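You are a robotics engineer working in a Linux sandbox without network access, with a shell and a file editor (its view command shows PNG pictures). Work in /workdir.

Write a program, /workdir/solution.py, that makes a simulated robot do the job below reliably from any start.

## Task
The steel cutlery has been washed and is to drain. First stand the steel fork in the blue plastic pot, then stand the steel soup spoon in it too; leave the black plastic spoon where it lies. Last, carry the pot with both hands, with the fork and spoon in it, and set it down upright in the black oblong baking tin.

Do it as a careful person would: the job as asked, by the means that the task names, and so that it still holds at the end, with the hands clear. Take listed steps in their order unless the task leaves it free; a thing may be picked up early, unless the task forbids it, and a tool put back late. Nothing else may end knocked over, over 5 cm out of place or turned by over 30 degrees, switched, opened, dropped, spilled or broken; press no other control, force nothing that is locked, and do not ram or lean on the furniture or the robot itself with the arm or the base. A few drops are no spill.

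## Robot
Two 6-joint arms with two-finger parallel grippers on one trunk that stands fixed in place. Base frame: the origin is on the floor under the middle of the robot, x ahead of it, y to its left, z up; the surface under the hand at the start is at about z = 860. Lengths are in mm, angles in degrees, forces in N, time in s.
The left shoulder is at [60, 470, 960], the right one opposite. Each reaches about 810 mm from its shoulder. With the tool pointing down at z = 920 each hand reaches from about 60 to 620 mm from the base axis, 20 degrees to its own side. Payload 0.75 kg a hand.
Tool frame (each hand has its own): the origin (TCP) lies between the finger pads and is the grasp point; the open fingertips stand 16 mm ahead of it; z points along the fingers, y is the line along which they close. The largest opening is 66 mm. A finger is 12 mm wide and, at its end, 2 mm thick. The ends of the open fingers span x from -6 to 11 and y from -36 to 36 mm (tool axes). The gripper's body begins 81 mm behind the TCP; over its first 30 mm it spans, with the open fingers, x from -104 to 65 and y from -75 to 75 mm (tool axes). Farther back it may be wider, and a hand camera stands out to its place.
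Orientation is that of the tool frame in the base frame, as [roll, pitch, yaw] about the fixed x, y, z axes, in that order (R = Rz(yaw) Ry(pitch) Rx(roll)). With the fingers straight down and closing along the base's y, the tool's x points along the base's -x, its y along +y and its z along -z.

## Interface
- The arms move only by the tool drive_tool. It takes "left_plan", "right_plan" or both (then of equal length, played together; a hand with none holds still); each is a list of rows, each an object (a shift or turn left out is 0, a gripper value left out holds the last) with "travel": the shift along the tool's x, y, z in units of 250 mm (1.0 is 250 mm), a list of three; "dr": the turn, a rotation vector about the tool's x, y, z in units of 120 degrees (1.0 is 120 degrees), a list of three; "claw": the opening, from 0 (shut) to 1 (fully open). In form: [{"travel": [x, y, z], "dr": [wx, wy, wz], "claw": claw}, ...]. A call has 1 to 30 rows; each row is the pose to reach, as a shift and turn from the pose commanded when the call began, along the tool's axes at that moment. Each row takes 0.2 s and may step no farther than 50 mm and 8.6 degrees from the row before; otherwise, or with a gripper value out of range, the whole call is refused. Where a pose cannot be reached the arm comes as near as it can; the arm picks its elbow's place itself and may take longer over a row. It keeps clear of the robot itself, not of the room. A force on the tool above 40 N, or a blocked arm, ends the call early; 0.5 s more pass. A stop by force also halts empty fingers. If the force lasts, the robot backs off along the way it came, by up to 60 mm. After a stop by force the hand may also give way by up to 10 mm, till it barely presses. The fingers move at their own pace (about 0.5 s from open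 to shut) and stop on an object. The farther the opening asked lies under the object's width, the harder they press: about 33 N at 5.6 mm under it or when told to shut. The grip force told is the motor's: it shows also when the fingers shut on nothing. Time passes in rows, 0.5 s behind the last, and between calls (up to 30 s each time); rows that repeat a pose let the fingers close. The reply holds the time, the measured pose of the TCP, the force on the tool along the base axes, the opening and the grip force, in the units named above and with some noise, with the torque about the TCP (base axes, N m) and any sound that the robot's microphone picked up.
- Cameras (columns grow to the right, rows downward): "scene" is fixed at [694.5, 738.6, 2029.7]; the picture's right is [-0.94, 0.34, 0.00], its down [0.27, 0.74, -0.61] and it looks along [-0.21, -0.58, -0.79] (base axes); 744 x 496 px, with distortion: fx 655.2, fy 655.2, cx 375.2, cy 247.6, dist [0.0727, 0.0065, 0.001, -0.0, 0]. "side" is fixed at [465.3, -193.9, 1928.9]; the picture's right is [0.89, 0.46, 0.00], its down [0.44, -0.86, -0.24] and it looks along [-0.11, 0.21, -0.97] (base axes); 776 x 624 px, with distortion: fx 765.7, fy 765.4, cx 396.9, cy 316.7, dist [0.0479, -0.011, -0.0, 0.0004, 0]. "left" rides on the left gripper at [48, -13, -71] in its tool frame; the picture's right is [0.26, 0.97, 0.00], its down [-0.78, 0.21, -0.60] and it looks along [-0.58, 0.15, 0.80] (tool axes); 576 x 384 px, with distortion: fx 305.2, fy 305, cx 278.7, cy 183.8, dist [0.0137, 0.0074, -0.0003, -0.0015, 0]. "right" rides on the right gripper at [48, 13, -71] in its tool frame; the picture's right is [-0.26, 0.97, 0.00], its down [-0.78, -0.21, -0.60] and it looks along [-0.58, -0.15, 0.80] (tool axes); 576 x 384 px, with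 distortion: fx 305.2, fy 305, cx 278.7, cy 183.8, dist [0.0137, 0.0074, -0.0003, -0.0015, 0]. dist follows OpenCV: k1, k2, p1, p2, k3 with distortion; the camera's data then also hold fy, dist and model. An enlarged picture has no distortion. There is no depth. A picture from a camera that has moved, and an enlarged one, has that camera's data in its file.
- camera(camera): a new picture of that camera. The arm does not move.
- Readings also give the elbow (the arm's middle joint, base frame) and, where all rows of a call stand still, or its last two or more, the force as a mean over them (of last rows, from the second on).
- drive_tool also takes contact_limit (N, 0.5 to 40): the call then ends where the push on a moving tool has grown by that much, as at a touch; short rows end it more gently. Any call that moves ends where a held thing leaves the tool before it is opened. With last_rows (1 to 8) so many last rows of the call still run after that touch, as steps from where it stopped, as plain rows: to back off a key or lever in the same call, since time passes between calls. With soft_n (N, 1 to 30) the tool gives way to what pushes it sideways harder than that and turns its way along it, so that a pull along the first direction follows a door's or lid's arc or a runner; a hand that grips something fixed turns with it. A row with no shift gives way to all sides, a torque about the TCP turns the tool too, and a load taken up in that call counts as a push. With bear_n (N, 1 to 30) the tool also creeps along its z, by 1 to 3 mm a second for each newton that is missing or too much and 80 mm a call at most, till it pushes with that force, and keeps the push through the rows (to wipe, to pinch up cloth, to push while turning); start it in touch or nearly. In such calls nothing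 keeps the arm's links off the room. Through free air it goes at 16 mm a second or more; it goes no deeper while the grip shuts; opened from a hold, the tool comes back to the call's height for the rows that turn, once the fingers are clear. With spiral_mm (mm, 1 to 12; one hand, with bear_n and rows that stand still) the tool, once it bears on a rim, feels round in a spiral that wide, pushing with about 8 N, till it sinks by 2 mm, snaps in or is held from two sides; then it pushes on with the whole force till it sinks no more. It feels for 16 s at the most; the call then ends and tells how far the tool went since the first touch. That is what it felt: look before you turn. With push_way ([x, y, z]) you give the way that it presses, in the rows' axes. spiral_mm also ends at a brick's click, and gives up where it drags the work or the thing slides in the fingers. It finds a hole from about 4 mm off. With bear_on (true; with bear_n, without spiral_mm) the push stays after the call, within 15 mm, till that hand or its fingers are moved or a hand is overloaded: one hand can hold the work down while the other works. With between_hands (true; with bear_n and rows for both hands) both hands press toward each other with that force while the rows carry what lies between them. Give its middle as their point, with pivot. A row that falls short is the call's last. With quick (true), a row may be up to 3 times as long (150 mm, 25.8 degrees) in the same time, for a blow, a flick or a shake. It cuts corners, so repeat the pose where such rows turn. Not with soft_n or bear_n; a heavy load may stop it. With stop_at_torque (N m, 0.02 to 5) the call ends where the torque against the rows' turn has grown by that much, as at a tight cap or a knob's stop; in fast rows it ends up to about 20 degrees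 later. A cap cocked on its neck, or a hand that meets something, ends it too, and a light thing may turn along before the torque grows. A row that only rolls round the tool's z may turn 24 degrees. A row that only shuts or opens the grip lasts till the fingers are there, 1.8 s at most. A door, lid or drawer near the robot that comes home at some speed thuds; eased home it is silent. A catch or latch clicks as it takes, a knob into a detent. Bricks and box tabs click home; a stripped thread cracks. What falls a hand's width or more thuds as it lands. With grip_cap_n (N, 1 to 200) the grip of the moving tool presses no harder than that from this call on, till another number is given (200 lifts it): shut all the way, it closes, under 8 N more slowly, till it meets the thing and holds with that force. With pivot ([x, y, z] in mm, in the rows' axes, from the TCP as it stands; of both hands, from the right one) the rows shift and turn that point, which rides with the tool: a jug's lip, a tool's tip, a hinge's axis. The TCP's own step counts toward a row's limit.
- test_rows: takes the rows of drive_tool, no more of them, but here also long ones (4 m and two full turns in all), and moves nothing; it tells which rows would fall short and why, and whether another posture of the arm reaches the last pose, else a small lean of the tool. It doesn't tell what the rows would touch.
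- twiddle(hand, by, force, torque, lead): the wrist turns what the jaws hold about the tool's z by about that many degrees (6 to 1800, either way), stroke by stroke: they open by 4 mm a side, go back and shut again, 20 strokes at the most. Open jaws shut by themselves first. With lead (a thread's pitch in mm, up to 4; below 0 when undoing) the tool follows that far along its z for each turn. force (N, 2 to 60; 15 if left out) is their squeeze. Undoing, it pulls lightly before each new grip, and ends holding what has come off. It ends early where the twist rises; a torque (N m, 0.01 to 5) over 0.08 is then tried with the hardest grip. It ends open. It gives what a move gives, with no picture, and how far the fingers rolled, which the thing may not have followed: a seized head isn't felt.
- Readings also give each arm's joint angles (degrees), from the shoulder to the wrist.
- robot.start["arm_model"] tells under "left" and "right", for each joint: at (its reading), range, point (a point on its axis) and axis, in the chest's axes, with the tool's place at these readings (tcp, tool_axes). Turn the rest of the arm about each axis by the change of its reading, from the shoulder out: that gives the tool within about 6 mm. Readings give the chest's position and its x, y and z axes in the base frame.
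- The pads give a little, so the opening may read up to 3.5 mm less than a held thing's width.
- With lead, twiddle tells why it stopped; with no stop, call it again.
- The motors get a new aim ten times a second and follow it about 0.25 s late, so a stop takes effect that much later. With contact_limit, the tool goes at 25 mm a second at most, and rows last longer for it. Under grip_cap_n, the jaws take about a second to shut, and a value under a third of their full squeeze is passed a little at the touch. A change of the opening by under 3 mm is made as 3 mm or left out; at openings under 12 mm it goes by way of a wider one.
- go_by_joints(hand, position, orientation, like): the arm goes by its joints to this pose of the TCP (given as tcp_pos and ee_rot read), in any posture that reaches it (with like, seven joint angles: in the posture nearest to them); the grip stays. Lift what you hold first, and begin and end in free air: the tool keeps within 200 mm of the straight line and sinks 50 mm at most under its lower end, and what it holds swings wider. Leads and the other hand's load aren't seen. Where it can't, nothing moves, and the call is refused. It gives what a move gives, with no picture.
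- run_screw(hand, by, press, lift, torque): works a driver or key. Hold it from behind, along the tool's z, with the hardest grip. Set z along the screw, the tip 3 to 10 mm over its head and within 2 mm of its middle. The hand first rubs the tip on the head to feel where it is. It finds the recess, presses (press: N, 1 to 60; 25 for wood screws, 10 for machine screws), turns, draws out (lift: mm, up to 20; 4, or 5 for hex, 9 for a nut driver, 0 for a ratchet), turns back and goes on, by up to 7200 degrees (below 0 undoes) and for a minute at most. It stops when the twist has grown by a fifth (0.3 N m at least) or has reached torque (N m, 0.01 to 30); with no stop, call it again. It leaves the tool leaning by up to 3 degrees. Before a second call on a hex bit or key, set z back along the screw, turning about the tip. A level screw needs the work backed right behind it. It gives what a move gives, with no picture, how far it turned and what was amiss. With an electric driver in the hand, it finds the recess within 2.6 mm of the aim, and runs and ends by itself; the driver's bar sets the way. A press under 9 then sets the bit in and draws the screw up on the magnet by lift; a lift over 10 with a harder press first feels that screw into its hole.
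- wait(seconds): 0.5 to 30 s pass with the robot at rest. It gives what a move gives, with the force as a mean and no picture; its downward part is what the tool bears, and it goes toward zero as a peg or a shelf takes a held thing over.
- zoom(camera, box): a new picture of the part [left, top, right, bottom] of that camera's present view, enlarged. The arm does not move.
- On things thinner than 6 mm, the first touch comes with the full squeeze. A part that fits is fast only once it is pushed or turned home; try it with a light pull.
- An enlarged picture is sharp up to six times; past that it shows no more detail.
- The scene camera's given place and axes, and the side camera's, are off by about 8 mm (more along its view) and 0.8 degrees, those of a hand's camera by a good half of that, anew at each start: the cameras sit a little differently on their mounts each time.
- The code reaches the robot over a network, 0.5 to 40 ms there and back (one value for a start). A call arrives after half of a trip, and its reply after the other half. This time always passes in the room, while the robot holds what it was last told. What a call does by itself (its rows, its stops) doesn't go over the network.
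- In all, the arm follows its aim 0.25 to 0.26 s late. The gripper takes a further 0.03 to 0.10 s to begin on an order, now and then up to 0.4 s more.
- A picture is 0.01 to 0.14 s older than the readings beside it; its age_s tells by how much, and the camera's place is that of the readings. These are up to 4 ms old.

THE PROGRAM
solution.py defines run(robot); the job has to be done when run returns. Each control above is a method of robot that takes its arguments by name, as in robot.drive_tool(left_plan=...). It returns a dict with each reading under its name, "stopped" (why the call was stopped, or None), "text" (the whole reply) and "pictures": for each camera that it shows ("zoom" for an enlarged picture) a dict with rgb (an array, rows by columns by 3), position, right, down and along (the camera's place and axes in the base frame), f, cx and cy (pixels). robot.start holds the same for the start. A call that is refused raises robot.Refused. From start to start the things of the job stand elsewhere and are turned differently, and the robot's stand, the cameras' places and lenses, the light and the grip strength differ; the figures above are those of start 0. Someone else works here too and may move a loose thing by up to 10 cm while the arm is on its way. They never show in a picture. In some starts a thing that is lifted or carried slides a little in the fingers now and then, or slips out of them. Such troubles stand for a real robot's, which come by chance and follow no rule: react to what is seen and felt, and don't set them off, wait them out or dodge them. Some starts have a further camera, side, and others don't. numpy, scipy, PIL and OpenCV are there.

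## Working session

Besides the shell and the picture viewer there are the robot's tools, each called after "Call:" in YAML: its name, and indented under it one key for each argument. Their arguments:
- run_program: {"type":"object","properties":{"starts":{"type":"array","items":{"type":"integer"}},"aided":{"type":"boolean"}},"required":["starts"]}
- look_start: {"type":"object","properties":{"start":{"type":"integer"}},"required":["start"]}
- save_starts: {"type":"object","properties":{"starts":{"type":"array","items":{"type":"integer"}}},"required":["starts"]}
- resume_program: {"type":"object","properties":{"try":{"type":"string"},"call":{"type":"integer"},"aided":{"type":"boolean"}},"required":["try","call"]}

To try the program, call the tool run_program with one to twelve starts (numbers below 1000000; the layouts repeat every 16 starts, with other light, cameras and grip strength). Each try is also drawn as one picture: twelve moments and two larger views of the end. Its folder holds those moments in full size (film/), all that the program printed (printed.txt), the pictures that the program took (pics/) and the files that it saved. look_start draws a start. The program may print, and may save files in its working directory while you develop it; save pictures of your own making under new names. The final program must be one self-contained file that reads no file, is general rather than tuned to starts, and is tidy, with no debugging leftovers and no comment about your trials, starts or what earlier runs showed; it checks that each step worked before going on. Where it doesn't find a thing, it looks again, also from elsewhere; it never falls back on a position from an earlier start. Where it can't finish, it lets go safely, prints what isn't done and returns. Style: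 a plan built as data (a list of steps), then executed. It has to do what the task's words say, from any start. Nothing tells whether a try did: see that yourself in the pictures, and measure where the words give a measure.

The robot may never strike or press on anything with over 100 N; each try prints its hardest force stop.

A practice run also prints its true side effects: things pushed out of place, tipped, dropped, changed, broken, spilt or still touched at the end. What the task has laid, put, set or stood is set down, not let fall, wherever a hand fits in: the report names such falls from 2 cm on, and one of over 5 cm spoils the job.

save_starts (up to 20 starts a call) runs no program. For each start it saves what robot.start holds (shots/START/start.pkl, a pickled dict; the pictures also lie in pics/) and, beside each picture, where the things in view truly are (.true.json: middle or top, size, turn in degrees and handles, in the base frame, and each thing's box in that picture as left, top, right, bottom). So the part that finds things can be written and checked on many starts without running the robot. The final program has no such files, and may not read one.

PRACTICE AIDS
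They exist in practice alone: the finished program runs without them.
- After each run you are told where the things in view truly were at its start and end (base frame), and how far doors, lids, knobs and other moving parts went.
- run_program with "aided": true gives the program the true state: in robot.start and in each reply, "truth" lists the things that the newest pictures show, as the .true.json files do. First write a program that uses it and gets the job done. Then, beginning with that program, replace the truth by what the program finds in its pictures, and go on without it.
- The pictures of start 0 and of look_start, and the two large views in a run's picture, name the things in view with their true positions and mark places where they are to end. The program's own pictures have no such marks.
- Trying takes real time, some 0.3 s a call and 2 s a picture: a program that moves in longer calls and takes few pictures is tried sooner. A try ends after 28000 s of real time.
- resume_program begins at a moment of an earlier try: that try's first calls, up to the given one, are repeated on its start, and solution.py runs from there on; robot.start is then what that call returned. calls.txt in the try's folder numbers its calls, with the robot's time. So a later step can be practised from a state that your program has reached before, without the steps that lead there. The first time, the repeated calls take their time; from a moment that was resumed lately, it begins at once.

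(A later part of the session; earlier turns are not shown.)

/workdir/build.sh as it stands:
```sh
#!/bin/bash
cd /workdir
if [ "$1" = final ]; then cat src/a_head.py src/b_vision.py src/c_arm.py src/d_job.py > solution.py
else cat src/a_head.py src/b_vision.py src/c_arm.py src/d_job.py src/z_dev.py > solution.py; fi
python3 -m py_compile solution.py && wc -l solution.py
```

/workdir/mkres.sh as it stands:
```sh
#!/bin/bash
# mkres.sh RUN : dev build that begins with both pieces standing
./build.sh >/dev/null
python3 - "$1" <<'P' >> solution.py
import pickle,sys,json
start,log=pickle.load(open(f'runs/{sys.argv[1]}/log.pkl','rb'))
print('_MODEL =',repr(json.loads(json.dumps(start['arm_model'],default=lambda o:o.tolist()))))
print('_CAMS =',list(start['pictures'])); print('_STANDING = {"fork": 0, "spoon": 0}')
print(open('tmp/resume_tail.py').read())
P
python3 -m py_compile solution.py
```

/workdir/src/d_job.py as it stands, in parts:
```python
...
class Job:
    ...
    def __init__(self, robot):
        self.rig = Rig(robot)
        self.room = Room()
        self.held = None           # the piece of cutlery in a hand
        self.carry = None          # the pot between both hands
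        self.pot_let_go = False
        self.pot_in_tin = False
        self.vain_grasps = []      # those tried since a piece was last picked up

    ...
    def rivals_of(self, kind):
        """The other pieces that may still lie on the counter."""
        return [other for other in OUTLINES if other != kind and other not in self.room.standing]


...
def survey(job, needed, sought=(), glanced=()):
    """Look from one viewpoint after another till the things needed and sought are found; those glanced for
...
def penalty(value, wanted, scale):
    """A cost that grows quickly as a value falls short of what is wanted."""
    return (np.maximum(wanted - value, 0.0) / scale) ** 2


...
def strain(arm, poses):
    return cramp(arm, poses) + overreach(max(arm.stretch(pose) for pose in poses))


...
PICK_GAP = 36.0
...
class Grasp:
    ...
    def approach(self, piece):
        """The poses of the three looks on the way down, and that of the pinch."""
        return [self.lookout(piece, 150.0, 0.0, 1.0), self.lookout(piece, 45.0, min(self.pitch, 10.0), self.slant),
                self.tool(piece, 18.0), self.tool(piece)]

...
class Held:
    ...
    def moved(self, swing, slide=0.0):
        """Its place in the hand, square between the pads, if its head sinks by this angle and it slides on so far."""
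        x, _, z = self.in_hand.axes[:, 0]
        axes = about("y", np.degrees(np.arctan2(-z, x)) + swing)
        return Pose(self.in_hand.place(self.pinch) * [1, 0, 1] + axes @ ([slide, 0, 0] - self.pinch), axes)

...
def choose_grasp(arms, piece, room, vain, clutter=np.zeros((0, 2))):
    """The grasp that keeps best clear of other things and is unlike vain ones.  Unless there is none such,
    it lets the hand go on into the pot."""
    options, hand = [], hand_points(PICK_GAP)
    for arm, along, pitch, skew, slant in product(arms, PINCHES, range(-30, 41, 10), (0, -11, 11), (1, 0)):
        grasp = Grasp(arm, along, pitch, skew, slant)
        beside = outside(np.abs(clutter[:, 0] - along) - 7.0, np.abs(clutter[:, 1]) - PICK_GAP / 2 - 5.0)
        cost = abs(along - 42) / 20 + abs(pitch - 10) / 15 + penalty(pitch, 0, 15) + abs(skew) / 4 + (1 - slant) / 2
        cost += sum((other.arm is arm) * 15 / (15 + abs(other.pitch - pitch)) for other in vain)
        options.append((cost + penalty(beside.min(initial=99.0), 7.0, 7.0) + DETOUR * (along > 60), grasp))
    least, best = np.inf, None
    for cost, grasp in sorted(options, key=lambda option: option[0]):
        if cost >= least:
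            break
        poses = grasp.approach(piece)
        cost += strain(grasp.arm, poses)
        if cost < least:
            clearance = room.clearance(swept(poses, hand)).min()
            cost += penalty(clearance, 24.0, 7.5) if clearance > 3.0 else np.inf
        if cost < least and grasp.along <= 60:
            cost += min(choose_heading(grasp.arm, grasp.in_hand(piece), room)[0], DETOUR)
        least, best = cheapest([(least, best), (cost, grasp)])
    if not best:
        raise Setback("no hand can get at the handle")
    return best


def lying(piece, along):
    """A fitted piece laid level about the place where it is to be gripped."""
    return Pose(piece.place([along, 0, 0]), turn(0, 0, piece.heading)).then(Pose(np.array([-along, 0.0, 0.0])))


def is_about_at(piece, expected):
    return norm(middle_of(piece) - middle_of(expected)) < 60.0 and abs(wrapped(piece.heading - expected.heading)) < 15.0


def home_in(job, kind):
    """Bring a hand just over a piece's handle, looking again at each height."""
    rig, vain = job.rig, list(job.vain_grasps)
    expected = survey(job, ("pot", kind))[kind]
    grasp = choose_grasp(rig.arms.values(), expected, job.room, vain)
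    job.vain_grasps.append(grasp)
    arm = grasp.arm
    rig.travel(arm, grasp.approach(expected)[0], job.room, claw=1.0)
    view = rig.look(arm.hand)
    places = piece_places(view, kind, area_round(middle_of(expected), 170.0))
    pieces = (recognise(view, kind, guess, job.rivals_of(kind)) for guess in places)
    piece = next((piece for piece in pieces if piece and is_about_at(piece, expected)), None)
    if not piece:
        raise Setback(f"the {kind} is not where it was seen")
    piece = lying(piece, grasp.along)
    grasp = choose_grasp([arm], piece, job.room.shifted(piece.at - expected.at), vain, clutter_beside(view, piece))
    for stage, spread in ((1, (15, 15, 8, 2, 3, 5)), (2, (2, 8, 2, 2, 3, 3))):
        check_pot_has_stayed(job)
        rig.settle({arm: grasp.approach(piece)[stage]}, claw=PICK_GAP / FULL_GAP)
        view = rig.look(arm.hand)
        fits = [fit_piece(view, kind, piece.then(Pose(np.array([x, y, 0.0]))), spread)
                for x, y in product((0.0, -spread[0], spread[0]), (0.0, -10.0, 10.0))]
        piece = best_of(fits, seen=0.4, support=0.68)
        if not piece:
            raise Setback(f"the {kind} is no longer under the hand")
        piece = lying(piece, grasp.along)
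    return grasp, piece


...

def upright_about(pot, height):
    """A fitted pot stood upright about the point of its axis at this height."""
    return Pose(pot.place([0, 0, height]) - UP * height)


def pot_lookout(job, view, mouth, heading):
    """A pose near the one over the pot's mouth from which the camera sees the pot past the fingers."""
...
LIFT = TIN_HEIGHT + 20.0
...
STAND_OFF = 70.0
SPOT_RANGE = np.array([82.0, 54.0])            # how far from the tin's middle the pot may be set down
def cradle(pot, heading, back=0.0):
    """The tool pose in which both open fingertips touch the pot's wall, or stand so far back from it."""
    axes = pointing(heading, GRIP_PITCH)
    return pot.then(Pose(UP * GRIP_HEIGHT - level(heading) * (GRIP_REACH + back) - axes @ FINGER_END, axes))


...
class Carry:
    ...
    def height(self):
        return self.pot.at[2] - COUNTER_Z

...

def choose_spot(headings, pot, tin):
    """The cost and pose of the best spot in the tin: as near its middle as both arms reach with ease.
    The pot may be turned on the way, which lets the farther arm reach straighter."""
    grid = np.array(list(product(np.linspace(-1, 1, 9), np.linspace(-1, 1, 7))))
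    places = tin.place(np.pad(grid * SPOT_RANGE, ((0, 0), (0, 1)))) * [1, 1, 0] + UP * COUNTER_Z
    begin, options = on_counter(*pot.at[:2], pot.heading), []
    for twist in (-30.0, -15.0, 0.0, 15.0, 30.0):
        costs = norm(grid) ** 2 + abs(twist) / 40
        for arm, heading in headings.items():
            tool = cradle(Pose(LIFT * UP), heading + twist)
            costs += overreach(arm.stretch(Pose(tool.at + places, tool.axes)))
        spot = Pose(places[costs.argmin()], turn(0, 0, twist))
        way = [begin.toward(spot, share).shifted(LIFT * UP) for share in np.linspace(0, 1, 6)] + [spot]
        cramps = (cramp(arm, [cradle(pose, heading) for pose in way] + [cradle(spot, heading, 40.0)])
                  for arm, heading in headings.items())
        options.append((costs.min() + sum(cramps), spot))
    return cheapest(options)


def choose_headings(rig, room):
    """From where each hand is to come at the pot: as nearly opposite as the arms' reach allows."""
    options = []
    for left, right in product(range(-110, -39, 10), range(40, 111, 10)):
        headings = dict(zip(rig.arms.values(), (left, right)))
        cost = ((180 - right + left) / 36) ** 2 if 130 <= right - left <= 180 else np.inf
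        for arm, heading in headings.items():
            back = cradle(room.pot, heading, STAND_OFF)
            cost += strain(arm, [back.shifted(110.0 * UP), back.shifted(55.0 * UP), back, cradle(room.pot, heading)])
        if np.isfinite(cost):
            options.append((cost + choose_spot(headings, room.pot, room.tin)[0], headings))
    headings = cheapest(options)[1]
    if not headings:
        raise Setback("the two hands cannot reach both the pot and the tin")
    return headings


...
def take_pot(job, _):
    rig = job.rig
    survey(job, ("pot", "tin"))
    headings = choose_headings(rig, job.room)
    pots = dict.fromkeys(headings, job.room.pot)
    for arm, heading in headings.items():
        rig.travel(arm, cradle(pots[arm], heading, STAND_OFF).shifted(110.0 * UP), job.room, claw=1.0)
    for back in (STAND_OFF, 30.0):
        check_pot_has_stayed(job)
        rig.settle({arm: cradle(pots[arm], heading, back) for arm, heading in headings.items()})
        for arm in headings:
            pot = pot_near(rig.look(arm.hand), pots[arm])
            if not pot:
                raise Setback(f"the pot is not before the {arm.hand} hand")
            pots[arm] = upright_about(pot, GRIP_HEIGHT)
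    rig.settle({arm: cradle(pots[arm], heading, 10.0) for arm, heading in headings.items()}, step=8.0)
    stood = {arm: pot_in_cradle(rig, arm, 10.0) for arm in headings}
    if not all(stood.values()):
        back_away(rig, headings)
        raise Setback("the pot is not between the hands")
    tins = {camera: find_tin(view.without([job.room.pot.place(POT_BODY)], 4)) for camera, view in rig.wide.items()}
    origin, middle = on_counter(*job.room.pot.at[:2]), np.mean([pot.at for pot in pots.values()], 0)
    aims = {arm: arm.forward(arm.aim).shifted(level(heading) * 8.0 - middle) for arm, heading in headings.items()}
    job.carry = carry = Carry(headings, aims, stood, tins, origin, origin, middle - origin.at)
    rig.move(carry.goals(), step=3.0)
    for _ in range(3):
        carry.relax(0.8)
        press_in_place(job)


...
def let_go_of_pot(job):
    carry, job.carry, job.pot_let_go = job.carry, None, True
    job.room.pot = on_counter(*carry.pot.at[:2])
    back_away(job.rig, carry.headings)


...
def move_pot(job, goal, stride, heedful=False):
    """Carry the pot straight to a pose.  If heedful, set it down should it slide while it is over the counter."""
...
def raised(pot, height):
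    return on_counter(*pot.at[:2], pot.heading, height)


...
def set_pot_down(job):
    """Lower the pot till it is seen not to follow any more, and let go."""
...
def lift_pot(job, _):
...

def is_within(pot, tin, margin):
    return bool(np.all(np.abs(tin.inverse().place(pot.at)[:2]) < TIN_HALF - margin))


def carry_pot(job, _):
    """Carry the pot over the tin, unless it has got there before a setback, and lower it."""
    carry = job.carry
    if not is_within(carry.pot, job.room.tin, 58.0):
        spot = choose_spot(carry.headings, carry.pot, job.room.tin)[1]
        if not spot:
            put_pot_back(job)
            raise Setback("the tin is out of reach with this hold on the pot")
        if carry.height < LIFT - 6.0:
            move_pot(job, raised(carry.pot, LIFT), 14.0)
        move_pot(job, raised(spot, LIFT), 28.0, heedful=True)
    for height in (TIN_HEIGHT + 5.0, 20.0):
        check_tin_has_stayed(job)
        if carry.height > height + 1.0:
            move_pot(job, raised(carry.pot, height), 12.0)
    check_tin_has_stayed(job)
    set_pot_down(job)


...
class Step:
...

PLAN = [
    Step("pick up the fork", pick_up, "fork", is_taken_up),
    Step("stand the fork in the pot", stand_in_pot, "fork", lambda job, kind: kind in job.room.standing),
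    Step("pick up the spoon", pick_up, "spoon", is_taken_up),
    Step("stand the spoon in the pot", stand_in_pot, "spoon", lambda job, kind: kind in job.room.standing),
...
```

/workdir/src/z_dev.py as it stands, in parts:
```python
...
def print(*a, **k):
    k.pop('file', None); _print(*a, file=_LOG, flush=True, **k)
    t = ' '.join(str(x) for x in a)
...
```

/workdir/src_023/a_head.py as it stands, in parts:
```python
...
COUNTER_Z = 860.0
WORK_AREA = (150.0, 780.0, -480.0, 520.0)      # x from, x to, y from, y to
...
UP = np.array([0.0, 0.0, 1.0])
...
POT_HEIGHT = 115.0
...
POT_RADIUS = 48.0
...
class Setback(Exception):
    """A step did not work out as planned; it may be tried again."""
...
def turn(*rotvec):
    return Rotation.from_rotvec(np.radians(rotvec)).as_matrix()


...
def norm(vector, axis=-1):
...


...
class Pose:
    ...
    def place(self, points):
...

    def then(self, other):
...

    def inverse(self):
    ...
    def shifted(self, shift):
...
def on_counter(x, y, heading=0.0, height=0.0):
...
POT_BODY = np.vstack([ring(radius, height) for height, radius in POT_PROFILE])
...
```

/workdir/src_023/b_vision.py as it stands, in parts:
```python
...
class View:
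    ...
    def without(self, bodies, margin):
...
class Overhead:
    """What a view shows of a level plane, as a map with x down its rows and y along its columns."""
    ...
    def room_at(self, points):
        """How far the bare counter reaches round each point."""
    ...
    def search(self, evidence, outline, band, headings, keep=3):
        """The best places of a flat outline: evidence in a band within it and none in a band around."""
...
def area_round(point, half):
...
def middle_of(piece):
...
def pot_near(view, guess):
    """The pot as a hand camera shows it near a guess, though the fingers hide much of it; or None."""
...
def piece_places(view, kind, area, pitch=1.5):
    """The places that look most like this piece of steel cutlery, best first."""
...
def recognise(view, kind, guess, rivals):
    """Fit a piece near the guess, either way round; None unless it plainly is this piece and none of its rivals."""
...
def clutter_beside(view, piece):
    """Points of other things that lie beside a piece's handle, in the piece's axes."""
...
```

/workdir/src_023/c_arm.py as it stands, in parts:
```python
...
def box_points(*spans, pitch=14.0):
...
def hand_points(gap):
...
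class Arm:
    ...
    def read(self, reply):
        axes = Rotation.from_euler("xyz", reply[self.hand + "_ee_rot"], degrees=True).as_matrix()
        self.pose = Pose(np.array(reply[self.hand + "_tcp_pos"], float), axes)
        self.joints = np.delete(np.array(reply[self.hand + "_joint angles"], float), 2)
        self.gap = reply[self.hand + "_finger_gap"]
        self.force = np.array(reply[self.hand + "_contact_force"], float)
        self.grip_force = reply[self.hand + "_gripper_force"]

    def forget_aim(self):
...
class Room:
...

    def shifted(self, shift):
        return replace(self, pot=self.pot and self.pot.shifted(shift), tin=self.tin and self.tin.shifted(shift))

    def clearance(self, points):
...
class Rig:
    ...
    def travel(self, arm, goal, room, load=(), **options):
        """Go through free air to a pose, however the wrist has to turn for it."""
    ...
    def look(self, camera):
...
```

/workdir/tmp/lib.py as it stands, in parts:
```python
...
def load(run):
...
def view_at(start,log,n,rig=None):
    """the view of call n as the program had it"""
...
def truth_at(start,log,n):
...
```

```bash
cd /workdir && cat > tmp/ev6.py <<'E'
import sys,re; sys.path.insert(0,'/workdir/tmp')
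from lib import *
def P(m): 
    a=[float(x) for x in m.group(1).split()]; return Pose(np.array(a),turn(0,0,float(m.group(2))))
for d in sorted(glob.glob('runs/0[12][0-9]_start*')):
    if int(d[5:8])<15 or not os.path.exists(d+'/trace.txt') or not os.path.exists(d+'/log.pkl'): continue
    L=open(d+'/trace.txt').read().split('\n'); run=d[5:]; start=None
    for i,l in enumerate(L):
        m=re.search(r'\[(\d+)\] choose_grasp',l)
        if m and 'recognise' in L[i-1] and '<' in L[i-1]:
            n=int(m.group(1)); kind=re.search(r"'(\w+)'",L[i-1]).group(1)
            piece=P(re.search(r'<\[(.*?)\] h(\S+)',L[i-1]))
            sv=next(x for x in L[i::-1] if '] survey' in x)
            exp=P(re.search(kind+r': <\[(.*?)\] h(\S+)',sv)); pot=P(re.search(r'pot: <\[(.*?)\] h(\S+)',sv))
            if start is None: start,log=load(run)
            v,rig=view_at(start,log,n); t=truth_at(start,log,n)
            if 'cutlery pot' not in t: continue
            tn={'fork':'fork','spoon':'soup spoon'}[kind]
            tp=on_counter(*t[tn]['centre'][:2],t[tn]['yaw'],5).then(Pose(np.array([-95.,0,0])))
            true=tp.inverse().place(np.array(t['cutlery pot']['centre']))[:2]
            a=piece.inverse().place(pot.at+piece.at-exp.at)[:2]
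            a2=exp.inverse().place(pot.at)[:2]
            f=pot_near(v,pot.shifted(piece.at-exp.at))
            b=None if f is None else piece.inverse().place(f.place([0,0,POT_HEIGHT]))[:2]
            print(run,n,kind,'true',true,'shifted',a-true,'rigid',a2-true,'own',None if b is None else b-true, '' if f is None else f'tilt {f.tilt:.1f} z {f.at[2]-piece.at[2]+5:.0f}', 'shift',piece.at-exp.at, f'dh {piece.heading-exp.heading:.0f}')
E
python3 tmp/ev6.py
```

```text
015_start10 9 fork true [146.  83.] shifted [-0.8  4.3] rigid [0.7 1.8] own [5.8 7.3] tilt 3.3 z -11 shift [-10.9   0.3   9.4] dh -1
015_start10 73 spoon true [331.3  32.8] shifted [  0.4 -16.9] rigid [-0.9  0.4] own [19.9  5.8] tilt 2.7 z -11 shift [-0.3 -3.7  6.4] dh 3
015_start11 9 fork true [ 146.9 -125.3] shifted [-0.6 -0.1] rigid [-2.9 -2.6] own [12.  -3.9] tilt 1.0 z 4 shift [  1.8 -23.9  10.8] dh -1
015_start11 82 spoon true [ 187.6 -240.7] shifted [-13.4 -11.5] rigid [3.7 1.3] own [-10.4   6.9] tilt 1.1 z 5 shift [  0.9 -11.5  13.9] dh 4
015_start12 10 fork true [148.  87.] shifted [ 0.7 -3.5] rigid [-2.3  1.7] own [6.  1.4] tilt 1.1 z -8 shift [-4.   2.5 10.7] dh 2
015_start12 78 spoon true [-169.7   11.7] shifted [-8.  8.] rigid [-8.6  1.8] own None  shift [ 4.8  3.6 15.6] dh 2
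015_start13 12 fork true [ 138.6 -115.3] shifted [-1.8  1.4] rigid [-1.8  1.4] own [-4.6 -7. ] tilt 2.8 z 4 shift [17.6 11.6  6.8] dh 0
015_start13 69 spoon true [-147.     3.5] shifted [0.2 0.1] rigid [0.4 5.2] own None  shift [16.7  5.1  5.6] dh -2
015_start3 11 fork true [-62.4  46.5] shifted [  2.2 -16.1] rigid [  3.3 -14.1] own [-2.2  9.9] tilt 6.1 z -12 shift [20.3 -4.1 24.5] dh -2
015_start6 12 fork true [ -25.7 -137.8] shifted [-4.3 -0.9] rigid [-1.9 -1.4] own None  shift [ 8.8  2.7 10.2] dh 1
015_start6 55 fork true [  20.2 -151.7] shifted [-2.   5.7] rigid [-7.1  5.1] own None  shift [-0.6  4.4 -0.2] dh -2
015_start6 125 spoon true [290.1  25.4] shifted [-0.7  9.2] rigid [ 0.7 -6. ] own [14.   4.7] tilt 2.4 z -8 shift [12.   2.9  8.9] dh -3
016_start0 10 fork true [218.  78.] shifted [ 1.9 -1.7] rigid [0.5 2.1] own [6.4 4.7] tilt 1.6 z -9 shift [ 1.4 11.7  5.9] dh 1
016_start0 57 fork true [309.3 172. ] shifted [ 0.2 -4.4] rigid [-2.8  1. ] own [19.2  7.9] tilt 1.8 z -22 shift [ 5.5 13.3 10.6] dh 1
016_start0 142 fork true [ -20.8 -239.1] shifted [-2.8  1.5] rigid [1.4 1.1] own None  shift [2.1 9.6 6.3] dh 1
016_start0 213 spoon true [-104.   -20.4] shifted [-2.5  6.6] rigid [-2.   2.9] own None  shift [0.8 9.1 7.4] dh 2
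016_start0 296 spoon true [-192.   196.9] shifted [9.3 7.7] rigid [2.2 1.2] own None  shift [-3.6 10.9  7.6] dh 2
016_start0 382 spoon true [-189.9  201.5] shifted [9.9 6.1] rigid [-0.7 -3.6] own None  shift [-3.4 10.2  7.1] dh 3
016_start12 10 fork true [148.  87.] shifted [ 0.7 -3.5] rigid [-2.3  1.7] own [5.8 1.4] tilt 1.1 z -7 shift [-4.   2.5 10.3] dh 2
016_start12 45 fork true [150.5  88. ] shifted [ 0.8 -2.7] rigid [-2.2  2.5] own [6.1 2.5] tilt 1.2 z -7 shift [-4.6  2.1 10.6] dh 2
016_start12 102 fork true [  91.  -113.5] shifted [-2.6 -2.3] rigid [-0.6 -0.7] own [ 4.4 -2.7] tilt 1.3 z 0 shift [ 2.1 -4.1  1.8] dh 1
016_start12 133 fork true [ 113.4 -112. ] shifted [-2.7 -3.6] rigid [1.2 0.4] own [-2.6 -0.6] tilt 0.2 z 4 shift [ 2.6 -4.   1.6] dh 2
016_start12 164 fork true [ 128.3 -113.2] shifted [-2.4 -4. ] rigid [1.6 0.5] own [-3.9 -0.1] tilt 0.3 z 4 shift [ 3.  -4.5  2.7] dh 2
016_start12 231 spoon true [-169.7   11.7] shifted [-1.2  3. ] rigid [-1.4  0.1] own None  shift [ 8.1 -2.1 -2.5] dh 1
016_start12 305 spoon true [106.4 -99.1] shifted [-5.4 -0.7] rigid [-2.   2.9] own [-0.7 -2.5] tilt 1.3 z 2 shift [ 0.3 -1.5 -6.4] dh 2
016_start12 382 spoon true [-39.5 163.7] shifted [5.5 2.3] rigid [-0.2  1. ] own [6.1 2.8] tilt 1.2 z -4 shift [4.9 1.1 3.2] dh 2
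018_start14 9 fork true [ 54.6 152.1] shifted [1.1 1.3] rigid [-1.5  2.2] own [7.6 2.7] tilt 2.3 z 6 shift [ -6.4 -26.5  11.5] dh 1
018_start14 76 spoon true [269.4  16.5] shifted [0.  0.6] rigid [0.  0.6] own [3.1 2.7] tilt 3.7 z 9 shift [ 0.7  5.  12.9] dh 0
018_start15 11 fork true [ 45.4 253.1] shifted [-23.3   2.9] rigid [-1.1 -0. ] own None  shift [-5.4 15.4  6.2] dh -5
018_start15 25 fork true [111.5 247.4] shifted [-19.2   8.6] rigid [-1.6  1.5] own None  shift [ 7.1 -5.   4.9] dh -4
018_start15 55 fork true [124.5 249.3] shifted [-23.2  10.8] rigid [-0.9  1. ] own None  shift [ 7.1 -5.1  5.8] dh -5
018_start15 115 spoon true [  35.4 -159.5] shifted [14.5  1.3] rigid [ 0.5 -2.5] own [ 2.1 -2.9] tilt 1.0 z -1 shift [ 12.  -13.1  13. ] dh -5
018_start3 11 fork true [-62.4  46.5] shifted [  2.2 -16.1] rigid [  3.3 -14.1] own [-2.3  9.8] tilt 6.2 z -12 shift [20.1 -4.2 24.8] dh -2
018_start3 67 spoon true [-44.  87.] shifted [ 9.8 11.6] rigid [ 6.4 10.3] own None  shift [15.1 -1.9 23.9] dh 2
018_start4 10 fork true [ 154.7 -108.1] shifted [3.9 6. ] rigid [0.2 0.5] own [14.8  2.3] tilt 3.0 z 1 shift [-11.8 -21.1   3.8] dh -2
018_start4 76 spoon true [133.  200.4] shifted [12. -7.] rigid [1.6 0.4] own None  shift [7.4 5.  2. ] dh 3
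018_start7 9 fork true [ 42.3 127.8] shifted [ 6.1 -0.6] rigid [1.6 1. ] own [3.3 6.2] tilt 3.6 z -7 shift [18.4 16.   7.1] dh 2
018_start7 75 spoon true [ 70.4 223.2] shifted [21.8 -5.5] rigid [-1.5  3. ] own None  shift [14.5 36.3  0.1] dh 6
019_start19 12 fork true [-62.4  46.5] shifted [-4.6 -5.3] rigid [-0.8  0.4] own [-3.1 11. ] tilt 6.8 z -9 shift [21.6 -0.9  7.2] dh -5
019_start19 113 fork true [ 341.3 -261.4] shifted [16.9 23.9] rigid [-0.5 -0.5] own None  shift [ 0.3 18.2 11.6] dh -4
019_start19 187 spoon true [-43.2  87.6] shifted [1.8 0.7] rigid [ 0.3 -0.1] own None  shift [ 6.   6.5 12.2] dh 1
019_start19 255 spoon true [343.5  95.8] shifted [-0.5 -6.2] rigid [-2.1 -0.2] own [13.2  7.7] tilt 2.1 z -16 shift [ 9.4 -7.7  2.9] dh 1
019_start21 9 fork true [  17.5 -111.6] shifted [1.3 1.6] rigid [1.3 1.6] own [ 3.4 -9. ] tilt 4.6 z -8 shift [ 2.4 16.5  9.3] dh 0
019_start21 68 spoon true [ 169.5 -287.8] shifted [-16.4 -12.7] rigid [-0.8 -4.2] own None  shift [ 5.5  3.5 13.9] dh 3
019_start21 103 spoon true [ 176.6 -287.2] shifted [-16.5 -11.3] rigid [-6.2 -5.5] own None  shift [ 5.6  3.2 14.1] dh 2
019_start24 10 fork true [-30.6 128.7] shifted [1.8 1.6] rigid [4.1 2.1] own [ 7.3 -0.5] tilt 3.1 z 2 shift [24.1  5.6  1.9] dh -1
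019_start24 79 spoon true [295.2 -31. ] shifted [ 1.7 33.6] rigid [0.3 2.6] own [20.8 -2.8] tilt 0.9 z 2 shift [16.1 29.4 -0.5] dh -6
019_start7 9 fork true [ 42.3 127.8] shifted [ 6.1 -0.6] rigid [1.6 1. ] own [3.  5.9] tilt 3.4 z -6 shift [18.2 15.9  6.9] dh 2
019_start7 73 spoon true [ 70.4 223.2] shifted [21.7 -5.3] rigid [-1.6  3.1] own None  shift [14.6 35.8 -0.4] dh 6
023_start19 12 fork true [-62.4  46.5] shifted [-4.6 -5.3] rigid [-0.8  0.4] own [-2.9 11.1] tilt 6.9 z -10 shift [21.4 -1.   7.7] dh -5
023_start19 81 fork true [ 335.8 -265.4] shifted [21.9 28.3] rigid [4.4 3.9] own None  shift [-0.6 18.5 12.4] dh -4
023_start19 98 fork true [ 279.7 -289.2] shifted [23.5 24.5] rigid [-0.7 -0.9] own None  shift [ 5.  13.   8.4] dh -5
023_start19 161 spoon true [-43.2  87.6] shifted [ 1.2 -2.9] rigid [ 1.2 -2.9] own None  shift [ 2.8  4.4 10.4] dh 0
023_start23 10 fork true [ 42.3 127.8] shifted [ 2.8 -5.1] rigid [-3.6 -2.9] own [1.3 4.6] tilt 2.8 z -3 shift [0.6 5.8 6.3] dh 3
023_start23 40 fork true [ 71.9 126.5] shifted [-0.  -6.1] rigid [-6.4 -2.5] own [0.8 4.1] tilt 2.4 z -4 shift [2.6 5.3 8.8] dh 3
023_start23 104 spoon true [ 70.4 223.2] shifted [32.6 -6.6] rigid [13.3  1.5] own None  shift [ 3.5 15.8 16.5] dh 5
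023_start24 10 fork true [-30.6 128.7] shifted [1.8 1.5] rigid [4.1 2. ] own [ 7.2 -0.7] tilt 2.9 z 3 shift [24.2  5.6  1.6] dh -1
023_start24 27 fork true [46.2 71.5] shifted [3.3 1.4] rigid [4.5 0.6] own [ 6.1 -3.8] tilt 2.7 z 5 shift [12.8 -9.1 -1.6] dh -1
023_start24 96 fork true [-116.1  -63.9] shifted [ 0.7 -1.7] rigid [ 0.7 -1.7] own None  shift [ 13.4 -10.2   2.5] dh 0
023_start24 176 spoon true [295.2 -31. ] shifted [ 2.4 27.6] rigid [ 0.4 -3.5] own [19.3 -3. ] tilt 0.7 z 2 shift [10.6 16.4  6. ] dh -6
023_start24 217 spoon true [ -33.6 -113.9] shifted [ 8.2 -1.1] rigid [-1.7  1.5] own [-1.   0.9] tilt 0.7 z 6 shift [ 5.8 18.   5.5] dh -5
023_start3 11 fork true [-62.4  46.5] shifted [  1.7 -17.1] rigid [  3.3 -14. ] own [-3.1  8.9] tilt 6.2 z -13 shift [20.1 -4.  24.6] dh -3
023_start3 70 spoon true [-39.6  99.8] shifted [ 9.7 10.2] rigid [5.9 9.1] own None  shift [15.  -1.9 23.9] dh 2
023_start3 108 spoon true [  0.9 115.3] shifted [10.2  6.2] rigid [6.  6.5] own None  shift [12.4 -2.3 21. ] dh 2
023_start40 10 fork true [-30.6 128.7] shifted [0.5 1. ] rigid [0.5 1. ] own [9.5 2.1] tilt 3.8 z 0 shift [  2.9 -21.1   5.8] dh 0
023_start40 77 spoon true [295.2 -31. ] shifted [ 0.8 21.5] rigid [-0.6  0.9] own [13.  -0.8] tilt 0.6 z 3 shift [ 0.7 -1.3 14.1] dh -4
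023_start7 9 fork true [ 42.3 127.8] shifted [ 6.  -0.6] rigid [1.5 1. ] own [3.4 6.1] tilt 3.6 z -7 shift [18.6 16.1  7.9] dh 2
023_start7 24 fork true [77.8 82.4] shifted [ 5.6 -5.9] rigid [ 1.5 -1.6] own [4.8 6.1] tilt 3.5 z -3 shift [-3.   7.7  8.3] dh 3
023_start7 86 spoon true [ 70.4 223.2] shifted [25.7 -8.2] rigid [2.7 0.7] own None  shift [ 0.4 19.9 11.9] dh 6
027_start12 10 fork true [148.  87.] shifted [ 0.7 -3.4] rigid [-2.3  1.8] own [5.9 1.4] tilt 1.1 z -7 shift [-4.1  2.6 10.6] dh 2
027_start12 76 spoon true [-169.7   11.7] shifted [-8.   8.3] rigid [-8.6  2. ] own None  shift [ 5.2  3.2 15.6] dh 2
027_start23 10 fork true [ 42.3 127.8] shifted [ 2.8 -5.1] rigid [-3.6 -2.9] own [1.6 4.7] tilt 2.7 z -4 shift [1.3 6.  6.7] dh 3
027_start23 73 spoon true [ 70.4 223.2] shifted [33.1 -5.5] rigid [13.8  2.7] own None  shift [ 4.6 16.8 17. ] dh 5
027_start23 110 spoon true [101.5 229.4] shifted [ 33.2 -10.8] rigid [13.6  0.1] own None  shift [ 3.2 15.9 16.6] dh 5
027_start3 11 fork true [-125.7   15.9] shifted [65.5 14.6] rigid [66.6 16.6] own None  shift [20.1 -4.2 24.2] dh -2
027_start3 21 fork true [-151.4    3.7] shifted [-0.2  3.9] rigid [-0.3 -1.4] own None  shift [ 7.2 -3.2 11.1] dh 2
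027_start3 128 spoon true [50.9 59.5] shifted [-21.8  -5.2] rigid [-25.7  -3.3] own [-0.7 -2.1] tilt 1.7 z 5 shift [-16.2  -1.4  -7.2] dh 4
027_start40 10 fork true [-30.6 128.7] shifted [0.1 1. ] rigid [0.1 1. ] own [9.3 2.2] tilt 3.8 z 0 shift [  3.4 -20.9   6.3] dh 0
027_start40 45 fork true [-21.9 131.7] shifted [0.6 0.8] rigid [0.6 0.8] own [8.9 1.7] tilt 3.8 z 0 shift [  2.5 -20.2   3. ] dh 0
027_start40 78 fork true [-20.9 131.9] shifted [1.7 1. ] rigid [1.7 1. ] own [9.6 2.8] tilt 4.1 z 0 shift [  2.3 -19.6   1.9] dh 0
027_start40 157 spoon true [295.2 -31. ] shifted [ 0.8 21.3] rigid [-1.2 -4.4] own [13.5 -0.8] tilt 0.5 z 2 shift [ 0.5 -1.2 14.5] dh -5
```

```bash
cd /workdir && cp -r src src_027 && grep -n "room.shifted\|Room.shifted\|grip_force" src/*.py && python3 - <<'E'
import re
p='src/c_arm.py'; s=open(p).read()
s=s.replace('''    def shifted(self, shift):
        return replace(self, pot=self.pot and self.pot.shifted(shift), tin=self.tin and self.tin.shifted(shift))
''','''    def moved(self, motion):
        return replace(self, pot=self.pot and motion.then(self.pot), tin=self.tin and motion.then(self.tin))
''')
s=s.replace('''        self.grip_force = reply[self.hand + "_gripper_force"]\n''','')
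open(p,'w').write(s)
p='src/d_job.py'; s=open(p).read()
def rep(a,b):
    global s
    assert s.count(a)==1,(s.count(a),a)
    s=s.replace(a,b)
rep('''        self.pot_let_go = False
''','''        self.hindered = None       # a place on the counter that the pot keeps the hands or the cameras from
        self.pot_let_go = False
''')
rep('''    it lets the hand go on into the pot."""
    options, hand = [], hand_points(PICK_GAP)
''','''    it lets the hand go on into the pot.  None if there is no room for any."""
    options, hand, margin = [], hand_points(PICK_GAP), min(6.0 + 4.0 * len(vain), 22.0)
''')
rep('''if clearance > 3.0 else np.inf
        if cost < least and grasp''','''if clearance > margin else np.inf
        if cost < least and grasp''')
rep('''    if not best:
        raise Setback("no hand can get at the handle")
    return best
''','''    return best
''')
rep('''def home_in(job, kind):
    """Bring a hand just over a piece's handle, looking again at each height."""
    rig, vain = job.rig, list(job.vain_grasps)
    expected = survey(job, ("pot", kind))[kind]
    grasp = choose_grasp(rig.arms.values(), expected, job.room, vain)
    job.vain_grasps.append(grasp)
    arm = grasp.arm
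    rig.travel(arm, grasp.approach(expected)[0], job.room, claw=1.0)
    view = rig.look(arm.hand)
    places = piece_places(view, kind, area_round(middle_of(expected), 170.0))
    pieces = (recognise(view, kind, guess, job.rivals_of(kind)) for guess in places)
    piece = next((piece for piece in pieces if piece and is_about_at(piece, expected)), None)
    if not piece:
        raise Setback(f"the {kind} is not where it was seen")
    piece = lying(piece, grasp.along)
    grasp = choose_grasp([arm], piece, job.room.shifted(piece.at - expected.at), vain, clutter_beside(view, piece))
    for stage''','''def hindrance(job, place, complaint):
    """The Setback of not getting at a place; if the pot stands near it, the pot is to be set aside."""
    if norm((place - job.room.pot.at)[:2]) < 200.0:
        job.hindered = place
    return Setback(complaint)


def look_from_above(job, kind, grasp, expected):
    """A piece, the room and the clutter round its handle, as a hand's own camera shows them from high above."""
    job.rig.travel(grasp.arm, grasp.approach(expected)[0], job.room, claw=1.0)
    view = job.rig.look(grasp.arm.hand)
    pot = pot_near(view, job.room.pot)
    view = view.without([pot.place(POT_BODY)] if pot else [], 3)
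    places = piece_places(view, kind, area_round(middle_of(expected), 170.0))
    pieces = (recognise(view, kind, guess, job.rivals_of(kind)) for guess in places)
    piece = next((piece for piece in pieces if piece and is_about_at(piece, expected)), None)
    if not piece:
        raise Setback(f"the {kind} is not where it was seen")
    piece = lying(piece, grasp.along)
    room = job.room.moved(piece.then(lying(expected, grasp.along).inverse()))
    if pot:
        room.pot = Pose(np.append(upright_about(pot, POT_HEIGHT).at[:2], room.pot.at[2]))
    return piece, room, clutter_beside(view, piece)


def home_in(job, kind):
    """Bring a hand just over a piece's handle, looking again at each height."""
    rig, vain = job.rig, list(job.vain_grasps)
    piece = survey(job, ("pot",), sought=[kind]).get(kind)
    if not piece:
        raise hindrance(job, job.room.pot.at, f"cannot find the {kind}")
    handle = piece.place([45.0, 0.0, 0.0])
    grasp = choose_grasp(rig.arms.values(), piece, job.room, vain)
    if grasp:
        job.vain_grasps.append(grasp)
        piece, room, clutter = look_from_above(job, kind, grasp, piece)
        grasp = choose_grasp([grasp.arm], piece, room, vain, clutter)
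    if not grasp:
        raise hindrance(job, handle, "no hand can get at the handle")
    arm = grasp.arm
    for stage''')
rep('''def upright_about(pot, height):
    """A fitted pot stood upright about the point of its axis at this height."""
    return Pose(pot.place([0, 0, height]) - UP * height)


''','')
rep('''def is_about_at(piece, expected):''','''def upright_about(pot, height):
    """A fitted pot stood upright about the point of its axis at this height."""
    return Pose(pot.place([0, 0, height]) - UP * height)


def is_about_at(piece, expected):''')
rep('''def choose_spot(headings, pot, tin):
    """The cost and pose of the best spot in the tin: as near its middle as both arms reach with ease.
    The pot may be turned on the way, which lets the farther arm reach straighter."""
    grid = np.array(list(product(np.linspace(-1, 1, 9), np.linspace(-1, 1, 7))))
    places = tin.place(np.pad(grid * SPOT_RANGE, ((0, 0), (0, 1)))) * [1, 1, 0] + UP * COUNTER_Z
    begin, options = on_counter(*pot.at[:2], pot.heading), []
    for twist in (-30.0, -15.0, 0.0, 15.0, 30.0):
        costs = norm(grid) ** 2 + abs(twist) / 40
''','''def spots_in(tin):
    """Places in the tin with their costs: the nearer to its middle, the better."""
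    grid = np.array(list(product(np.linspace(-1, 1, 9), np.linspace(-1, 1, 7))))
    return tin.place(np.pad(grid * SPOT_RANGE, ((0, 0), (0, 1)))) * [1, 1, 0] + UP * COUNTER_Z, norm(grid) ** 2


def spots_aside(job):
    """Places on the counter with their costs: the barer and the farther from the hindered place, the better."""
    places = box_points((290, 430), (-180, 180), (COUNTER_Z, COUNTER_Z), pitch=20)
    rooms = [Overhead(view, WORK_AREA, 0.0, 2.0).room_at([places])[0] for view in job.rig.wide.values()]
    room, distance = np.max(rooms, 0), norm((places - job.hindered)[:, :2])
    costs = penalty(room, 110.0, 18.0) + penalty(distance, 210.0, 35.0) + (places[:, 1] / 150.0) ** 2
    return places, np.where(room > POT_RADIUS + 12.0, costs, np.inf)


def choose_spot(headings, pot, spots):
    """The cost and pose of the best of these spots that both arms reach with ease.
    The pot may be turned on the way, which lets the farther arm reach straighter."""
    places, own_costs = spots
    begin, options = on_counter(*pot.at[:2], pot.heading), []
    for twist in (-30.0, -15.0, 0.0, 15.0, 30.0):
        costs = own_costs + abs(twist) / 40
''')
rep('''def choose_headings(rig, room):''','''def choose_headings(rig, pot, spots):''')
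rep('''            back = cradle(room.pot, heading, STAND_OFF)
            cost += strain(arm, [back.shifted(110.0 * UP), back.shifted(55.0 * UP), back, cradle(room.pot, heading)])
''','''            back = cradle(pot, heading, STAND_OFF)
            cost += strain(arm, [back.shifted(110.0 * UP), back.shifted(55.0 * UP), back, cradle(pot, heading)])
''')
rep('''choose_spot(headings, room.pot, room.tin)[0]''','''choose_spot(headings, pot, spots)[0]''')
rep('''"the two hands cannot reach both the pot and the tin"''','''"the two hands cannot reach both the pot and its goal"''')
rep('''    headings = choose_headings(rig, job.room)
''','''    headings = choose_headings(rig, job.room.pot, spots_in(job.room.tin) if job.hindered is None else spots_aside(job))
''')
rep('''    carry, job.carry, job.pot_let_go = job.carry, None, True
    job.room.pot = on_counter(*carry.pot.at[:2])
''','''    carry, job.carry = job.carry, None
    job.pot_let_go, job.hindered = job.hindered is None, None
    job.room.pot = on_counter(*carry.pot.at[:2])
    job.room.standing = {kind: heading + carry.pot.heading for kind, heading in job.room.standing.items()}
''')
rep('''        spot = choose_spot(carry.headings, carry.pot, job.room.tin)[1]
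''','''        spot = choose_spot(carry.headings, carry.pot, spots_in(job.room.tin))[1]
''')
rep('''def is_within(pot, tin, margin):''','''def set_pot_aside(job, _):
    carry = job.carry
    spot = choose_spot(carry.headings, carry.pot, spots_aside(job))[1]
    lift_pot(job, _)
    move_pot(job, raised(spot or carry.origin, LIFT), 28.0, heedful=True)
    set_pot_down(job)
    job.vain_grasps.clear()


def is_within(pot, tin, margin):''')
rep('''PLAN = [
''','''PLAN = [
    Step("take the pot, which is in the way", take_pot, "pot", lambda job, _: job.hindered is None or job.carry, 8),
    Step("set the pot aside", set_pot_aside, "pot", lambda job, _: job.hindered is None, tries=6),
''')
open(p,'w').write(s)
E
./build.sh; sed -i 's/choose_headings(rig, *room)/choose_headings(rig,room.pot,spots_in(room.tin))/' tmp/tp4.py; cat tmp/tp4.py
```

```text
src/c_arm.py:63:        self.grip_force = reply[self.hand + "_gripper_force"]
src/d_job.py:261:    grasp = choose_grasp([arm], piece, job.room.shifted(piece.at - expected.at), vain, clutter_beside(view, piece))
1869 solution.py
import sys; sys.path.insert(0,'/workdir/tmp')
import lib
from lib import *
from reach import truths
for s in (0,3,5,7,8,10,11,12,15):
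    r=FR(pickle.load(open(f'shots/{s}/start.pkl','rb'))); t=truths(s); job=Job(r); rig=job.rig
    room=Room(on_counter(*t['cutlery pot']['centre'][:2]),on_counter(*t['pie tin']['centre'][:2],t['pie tin']['yaw']))
    o=f'{s:2d}'
    for p in (58,65,72,78):
        lib.GRIP_PITCH=p
        try: h=choose_headings(rig,room.pot,spots_in(room.tin))
        except Setback: o+=' | none'; continue
        c,spot=choose_spot(h,room.pot,room.tin)
        st=[round(a.stretch(cradle(spot.shifted(LIFT*UP),x))) for a,x in h.items()]
        way=[room.pot.toward(spot, share).shifted(LIFT * UP) for share in np.linspace(0, 1, 6)] + [spot]
        lw=[round(a.leeway([cradle(q,x) for q in way])) for a,x in h.items()]
        o+=f' | p{p} {list(h.values())} tw{spot.heading:.0f} {np.round(room.tin.inverse().place(spot.at)[:2])} {st} {lw}'
    print(o)
```

```bash
cd /workdir && sed -i 's/python3 - "$1" <</python3 - "$1" "${2:-{\\"fork\\": 0, \\"spoon\\": 0\\}}" <</; s/print(._STANDING = {"fork": 0, "spoon": 0}.)/print("_STANDING =",sys.argv[2])/' mkres.sh && cat mkres.sh && ./mkres.sh 027_start3 '{"fork": 0}' && grep -n "^_STANDING" solution.py && sed -n 80,86p runs/027_start3/calls.txt
```

```text
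#!/bin/bash
# mkres.sh RUN : dev build that begins with both pieces standing
./build.sh >/dev/null
python3 - "$1" "${2:-{\"fork\": 0, \"spoon\": 0\}}" <<'P' >> solution.py
import pickle,sys,json
start,log=pickle.load(open(f'runs/{sys.argv[1]}/log.pkl','rb'))
print('_MODEL =',repr(json.loads(json.dumps(start['arm_model'],default=lambda o:o.tolist()))))
print('_CAMS =',list(start['pictures'])); print("_STANDING =",sys.argv[2])
print(open('tmp/resume_tail.py').read())
P
python3 -m py_compile solution.py
1872:_STANDING = {"fork": 0}
80 125.7 s zoom
81 126.1 s zoom
82 126.5 s zoom
83 126.9 s zoom
84 127.3 s camera
85 127.4 s camera
86 128.3 s zoom
```

Call:
resume_program:
  try: "027_start3"
  call: 83
  aided: true

```text
start 3: the program ran to its end; ended at 517 s after 328 calls; force stops 0; side effects: none; picture: runs/028_start3/film.png
truly, at the start (base frame, mm): fork middle [309.0, 127.0, 863.0], turned 104.0 degrees; cutlery pot middle [302.0, -37.0, 918.0], turned -100.0 degrees; soup spoon middle [366.0, -187.0, 863.0], turned -35.0 degrees; pie tin middle [646.0, -33.0, 877.0], turned 78.0 degrees; salad spoon middle [380.0, 300.0, 863.0], turned -90.0 degrees
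truly, at the end (base frame, mm): fork middle [603.0, -35.0, 947.0], turned -169.0 degrees; cutlery pot middle [580.0, -40.0, 922.0], turned -94.0 degrees; soup spoon middle [592.0, -23.0, 946.0], turned -150.0 degrees; pie tin middle [646.0, -33.0, 877.0], turned 78.0 degrees; salad spoon middle [380.0, 300.0, 863.0], turned -90.0 degrees
truly, parts that move: cutlery drawer slides from 0 (shut) to 351 (open) mm: 0 at the start, 0 to 0 on the way, 0 at the end; utensil drawer slides from 0 (shut) to 351 (open) mm: 0 at the start, 0 to 0 on the way, 0 at the end
[23] Could not pick up the spoon: the spoon is not where it was seen.
[45] Could not pick up the spoon: no hand can get at the handle.
[323] The pot stands in the tin with the fork and the spoon in it.
```

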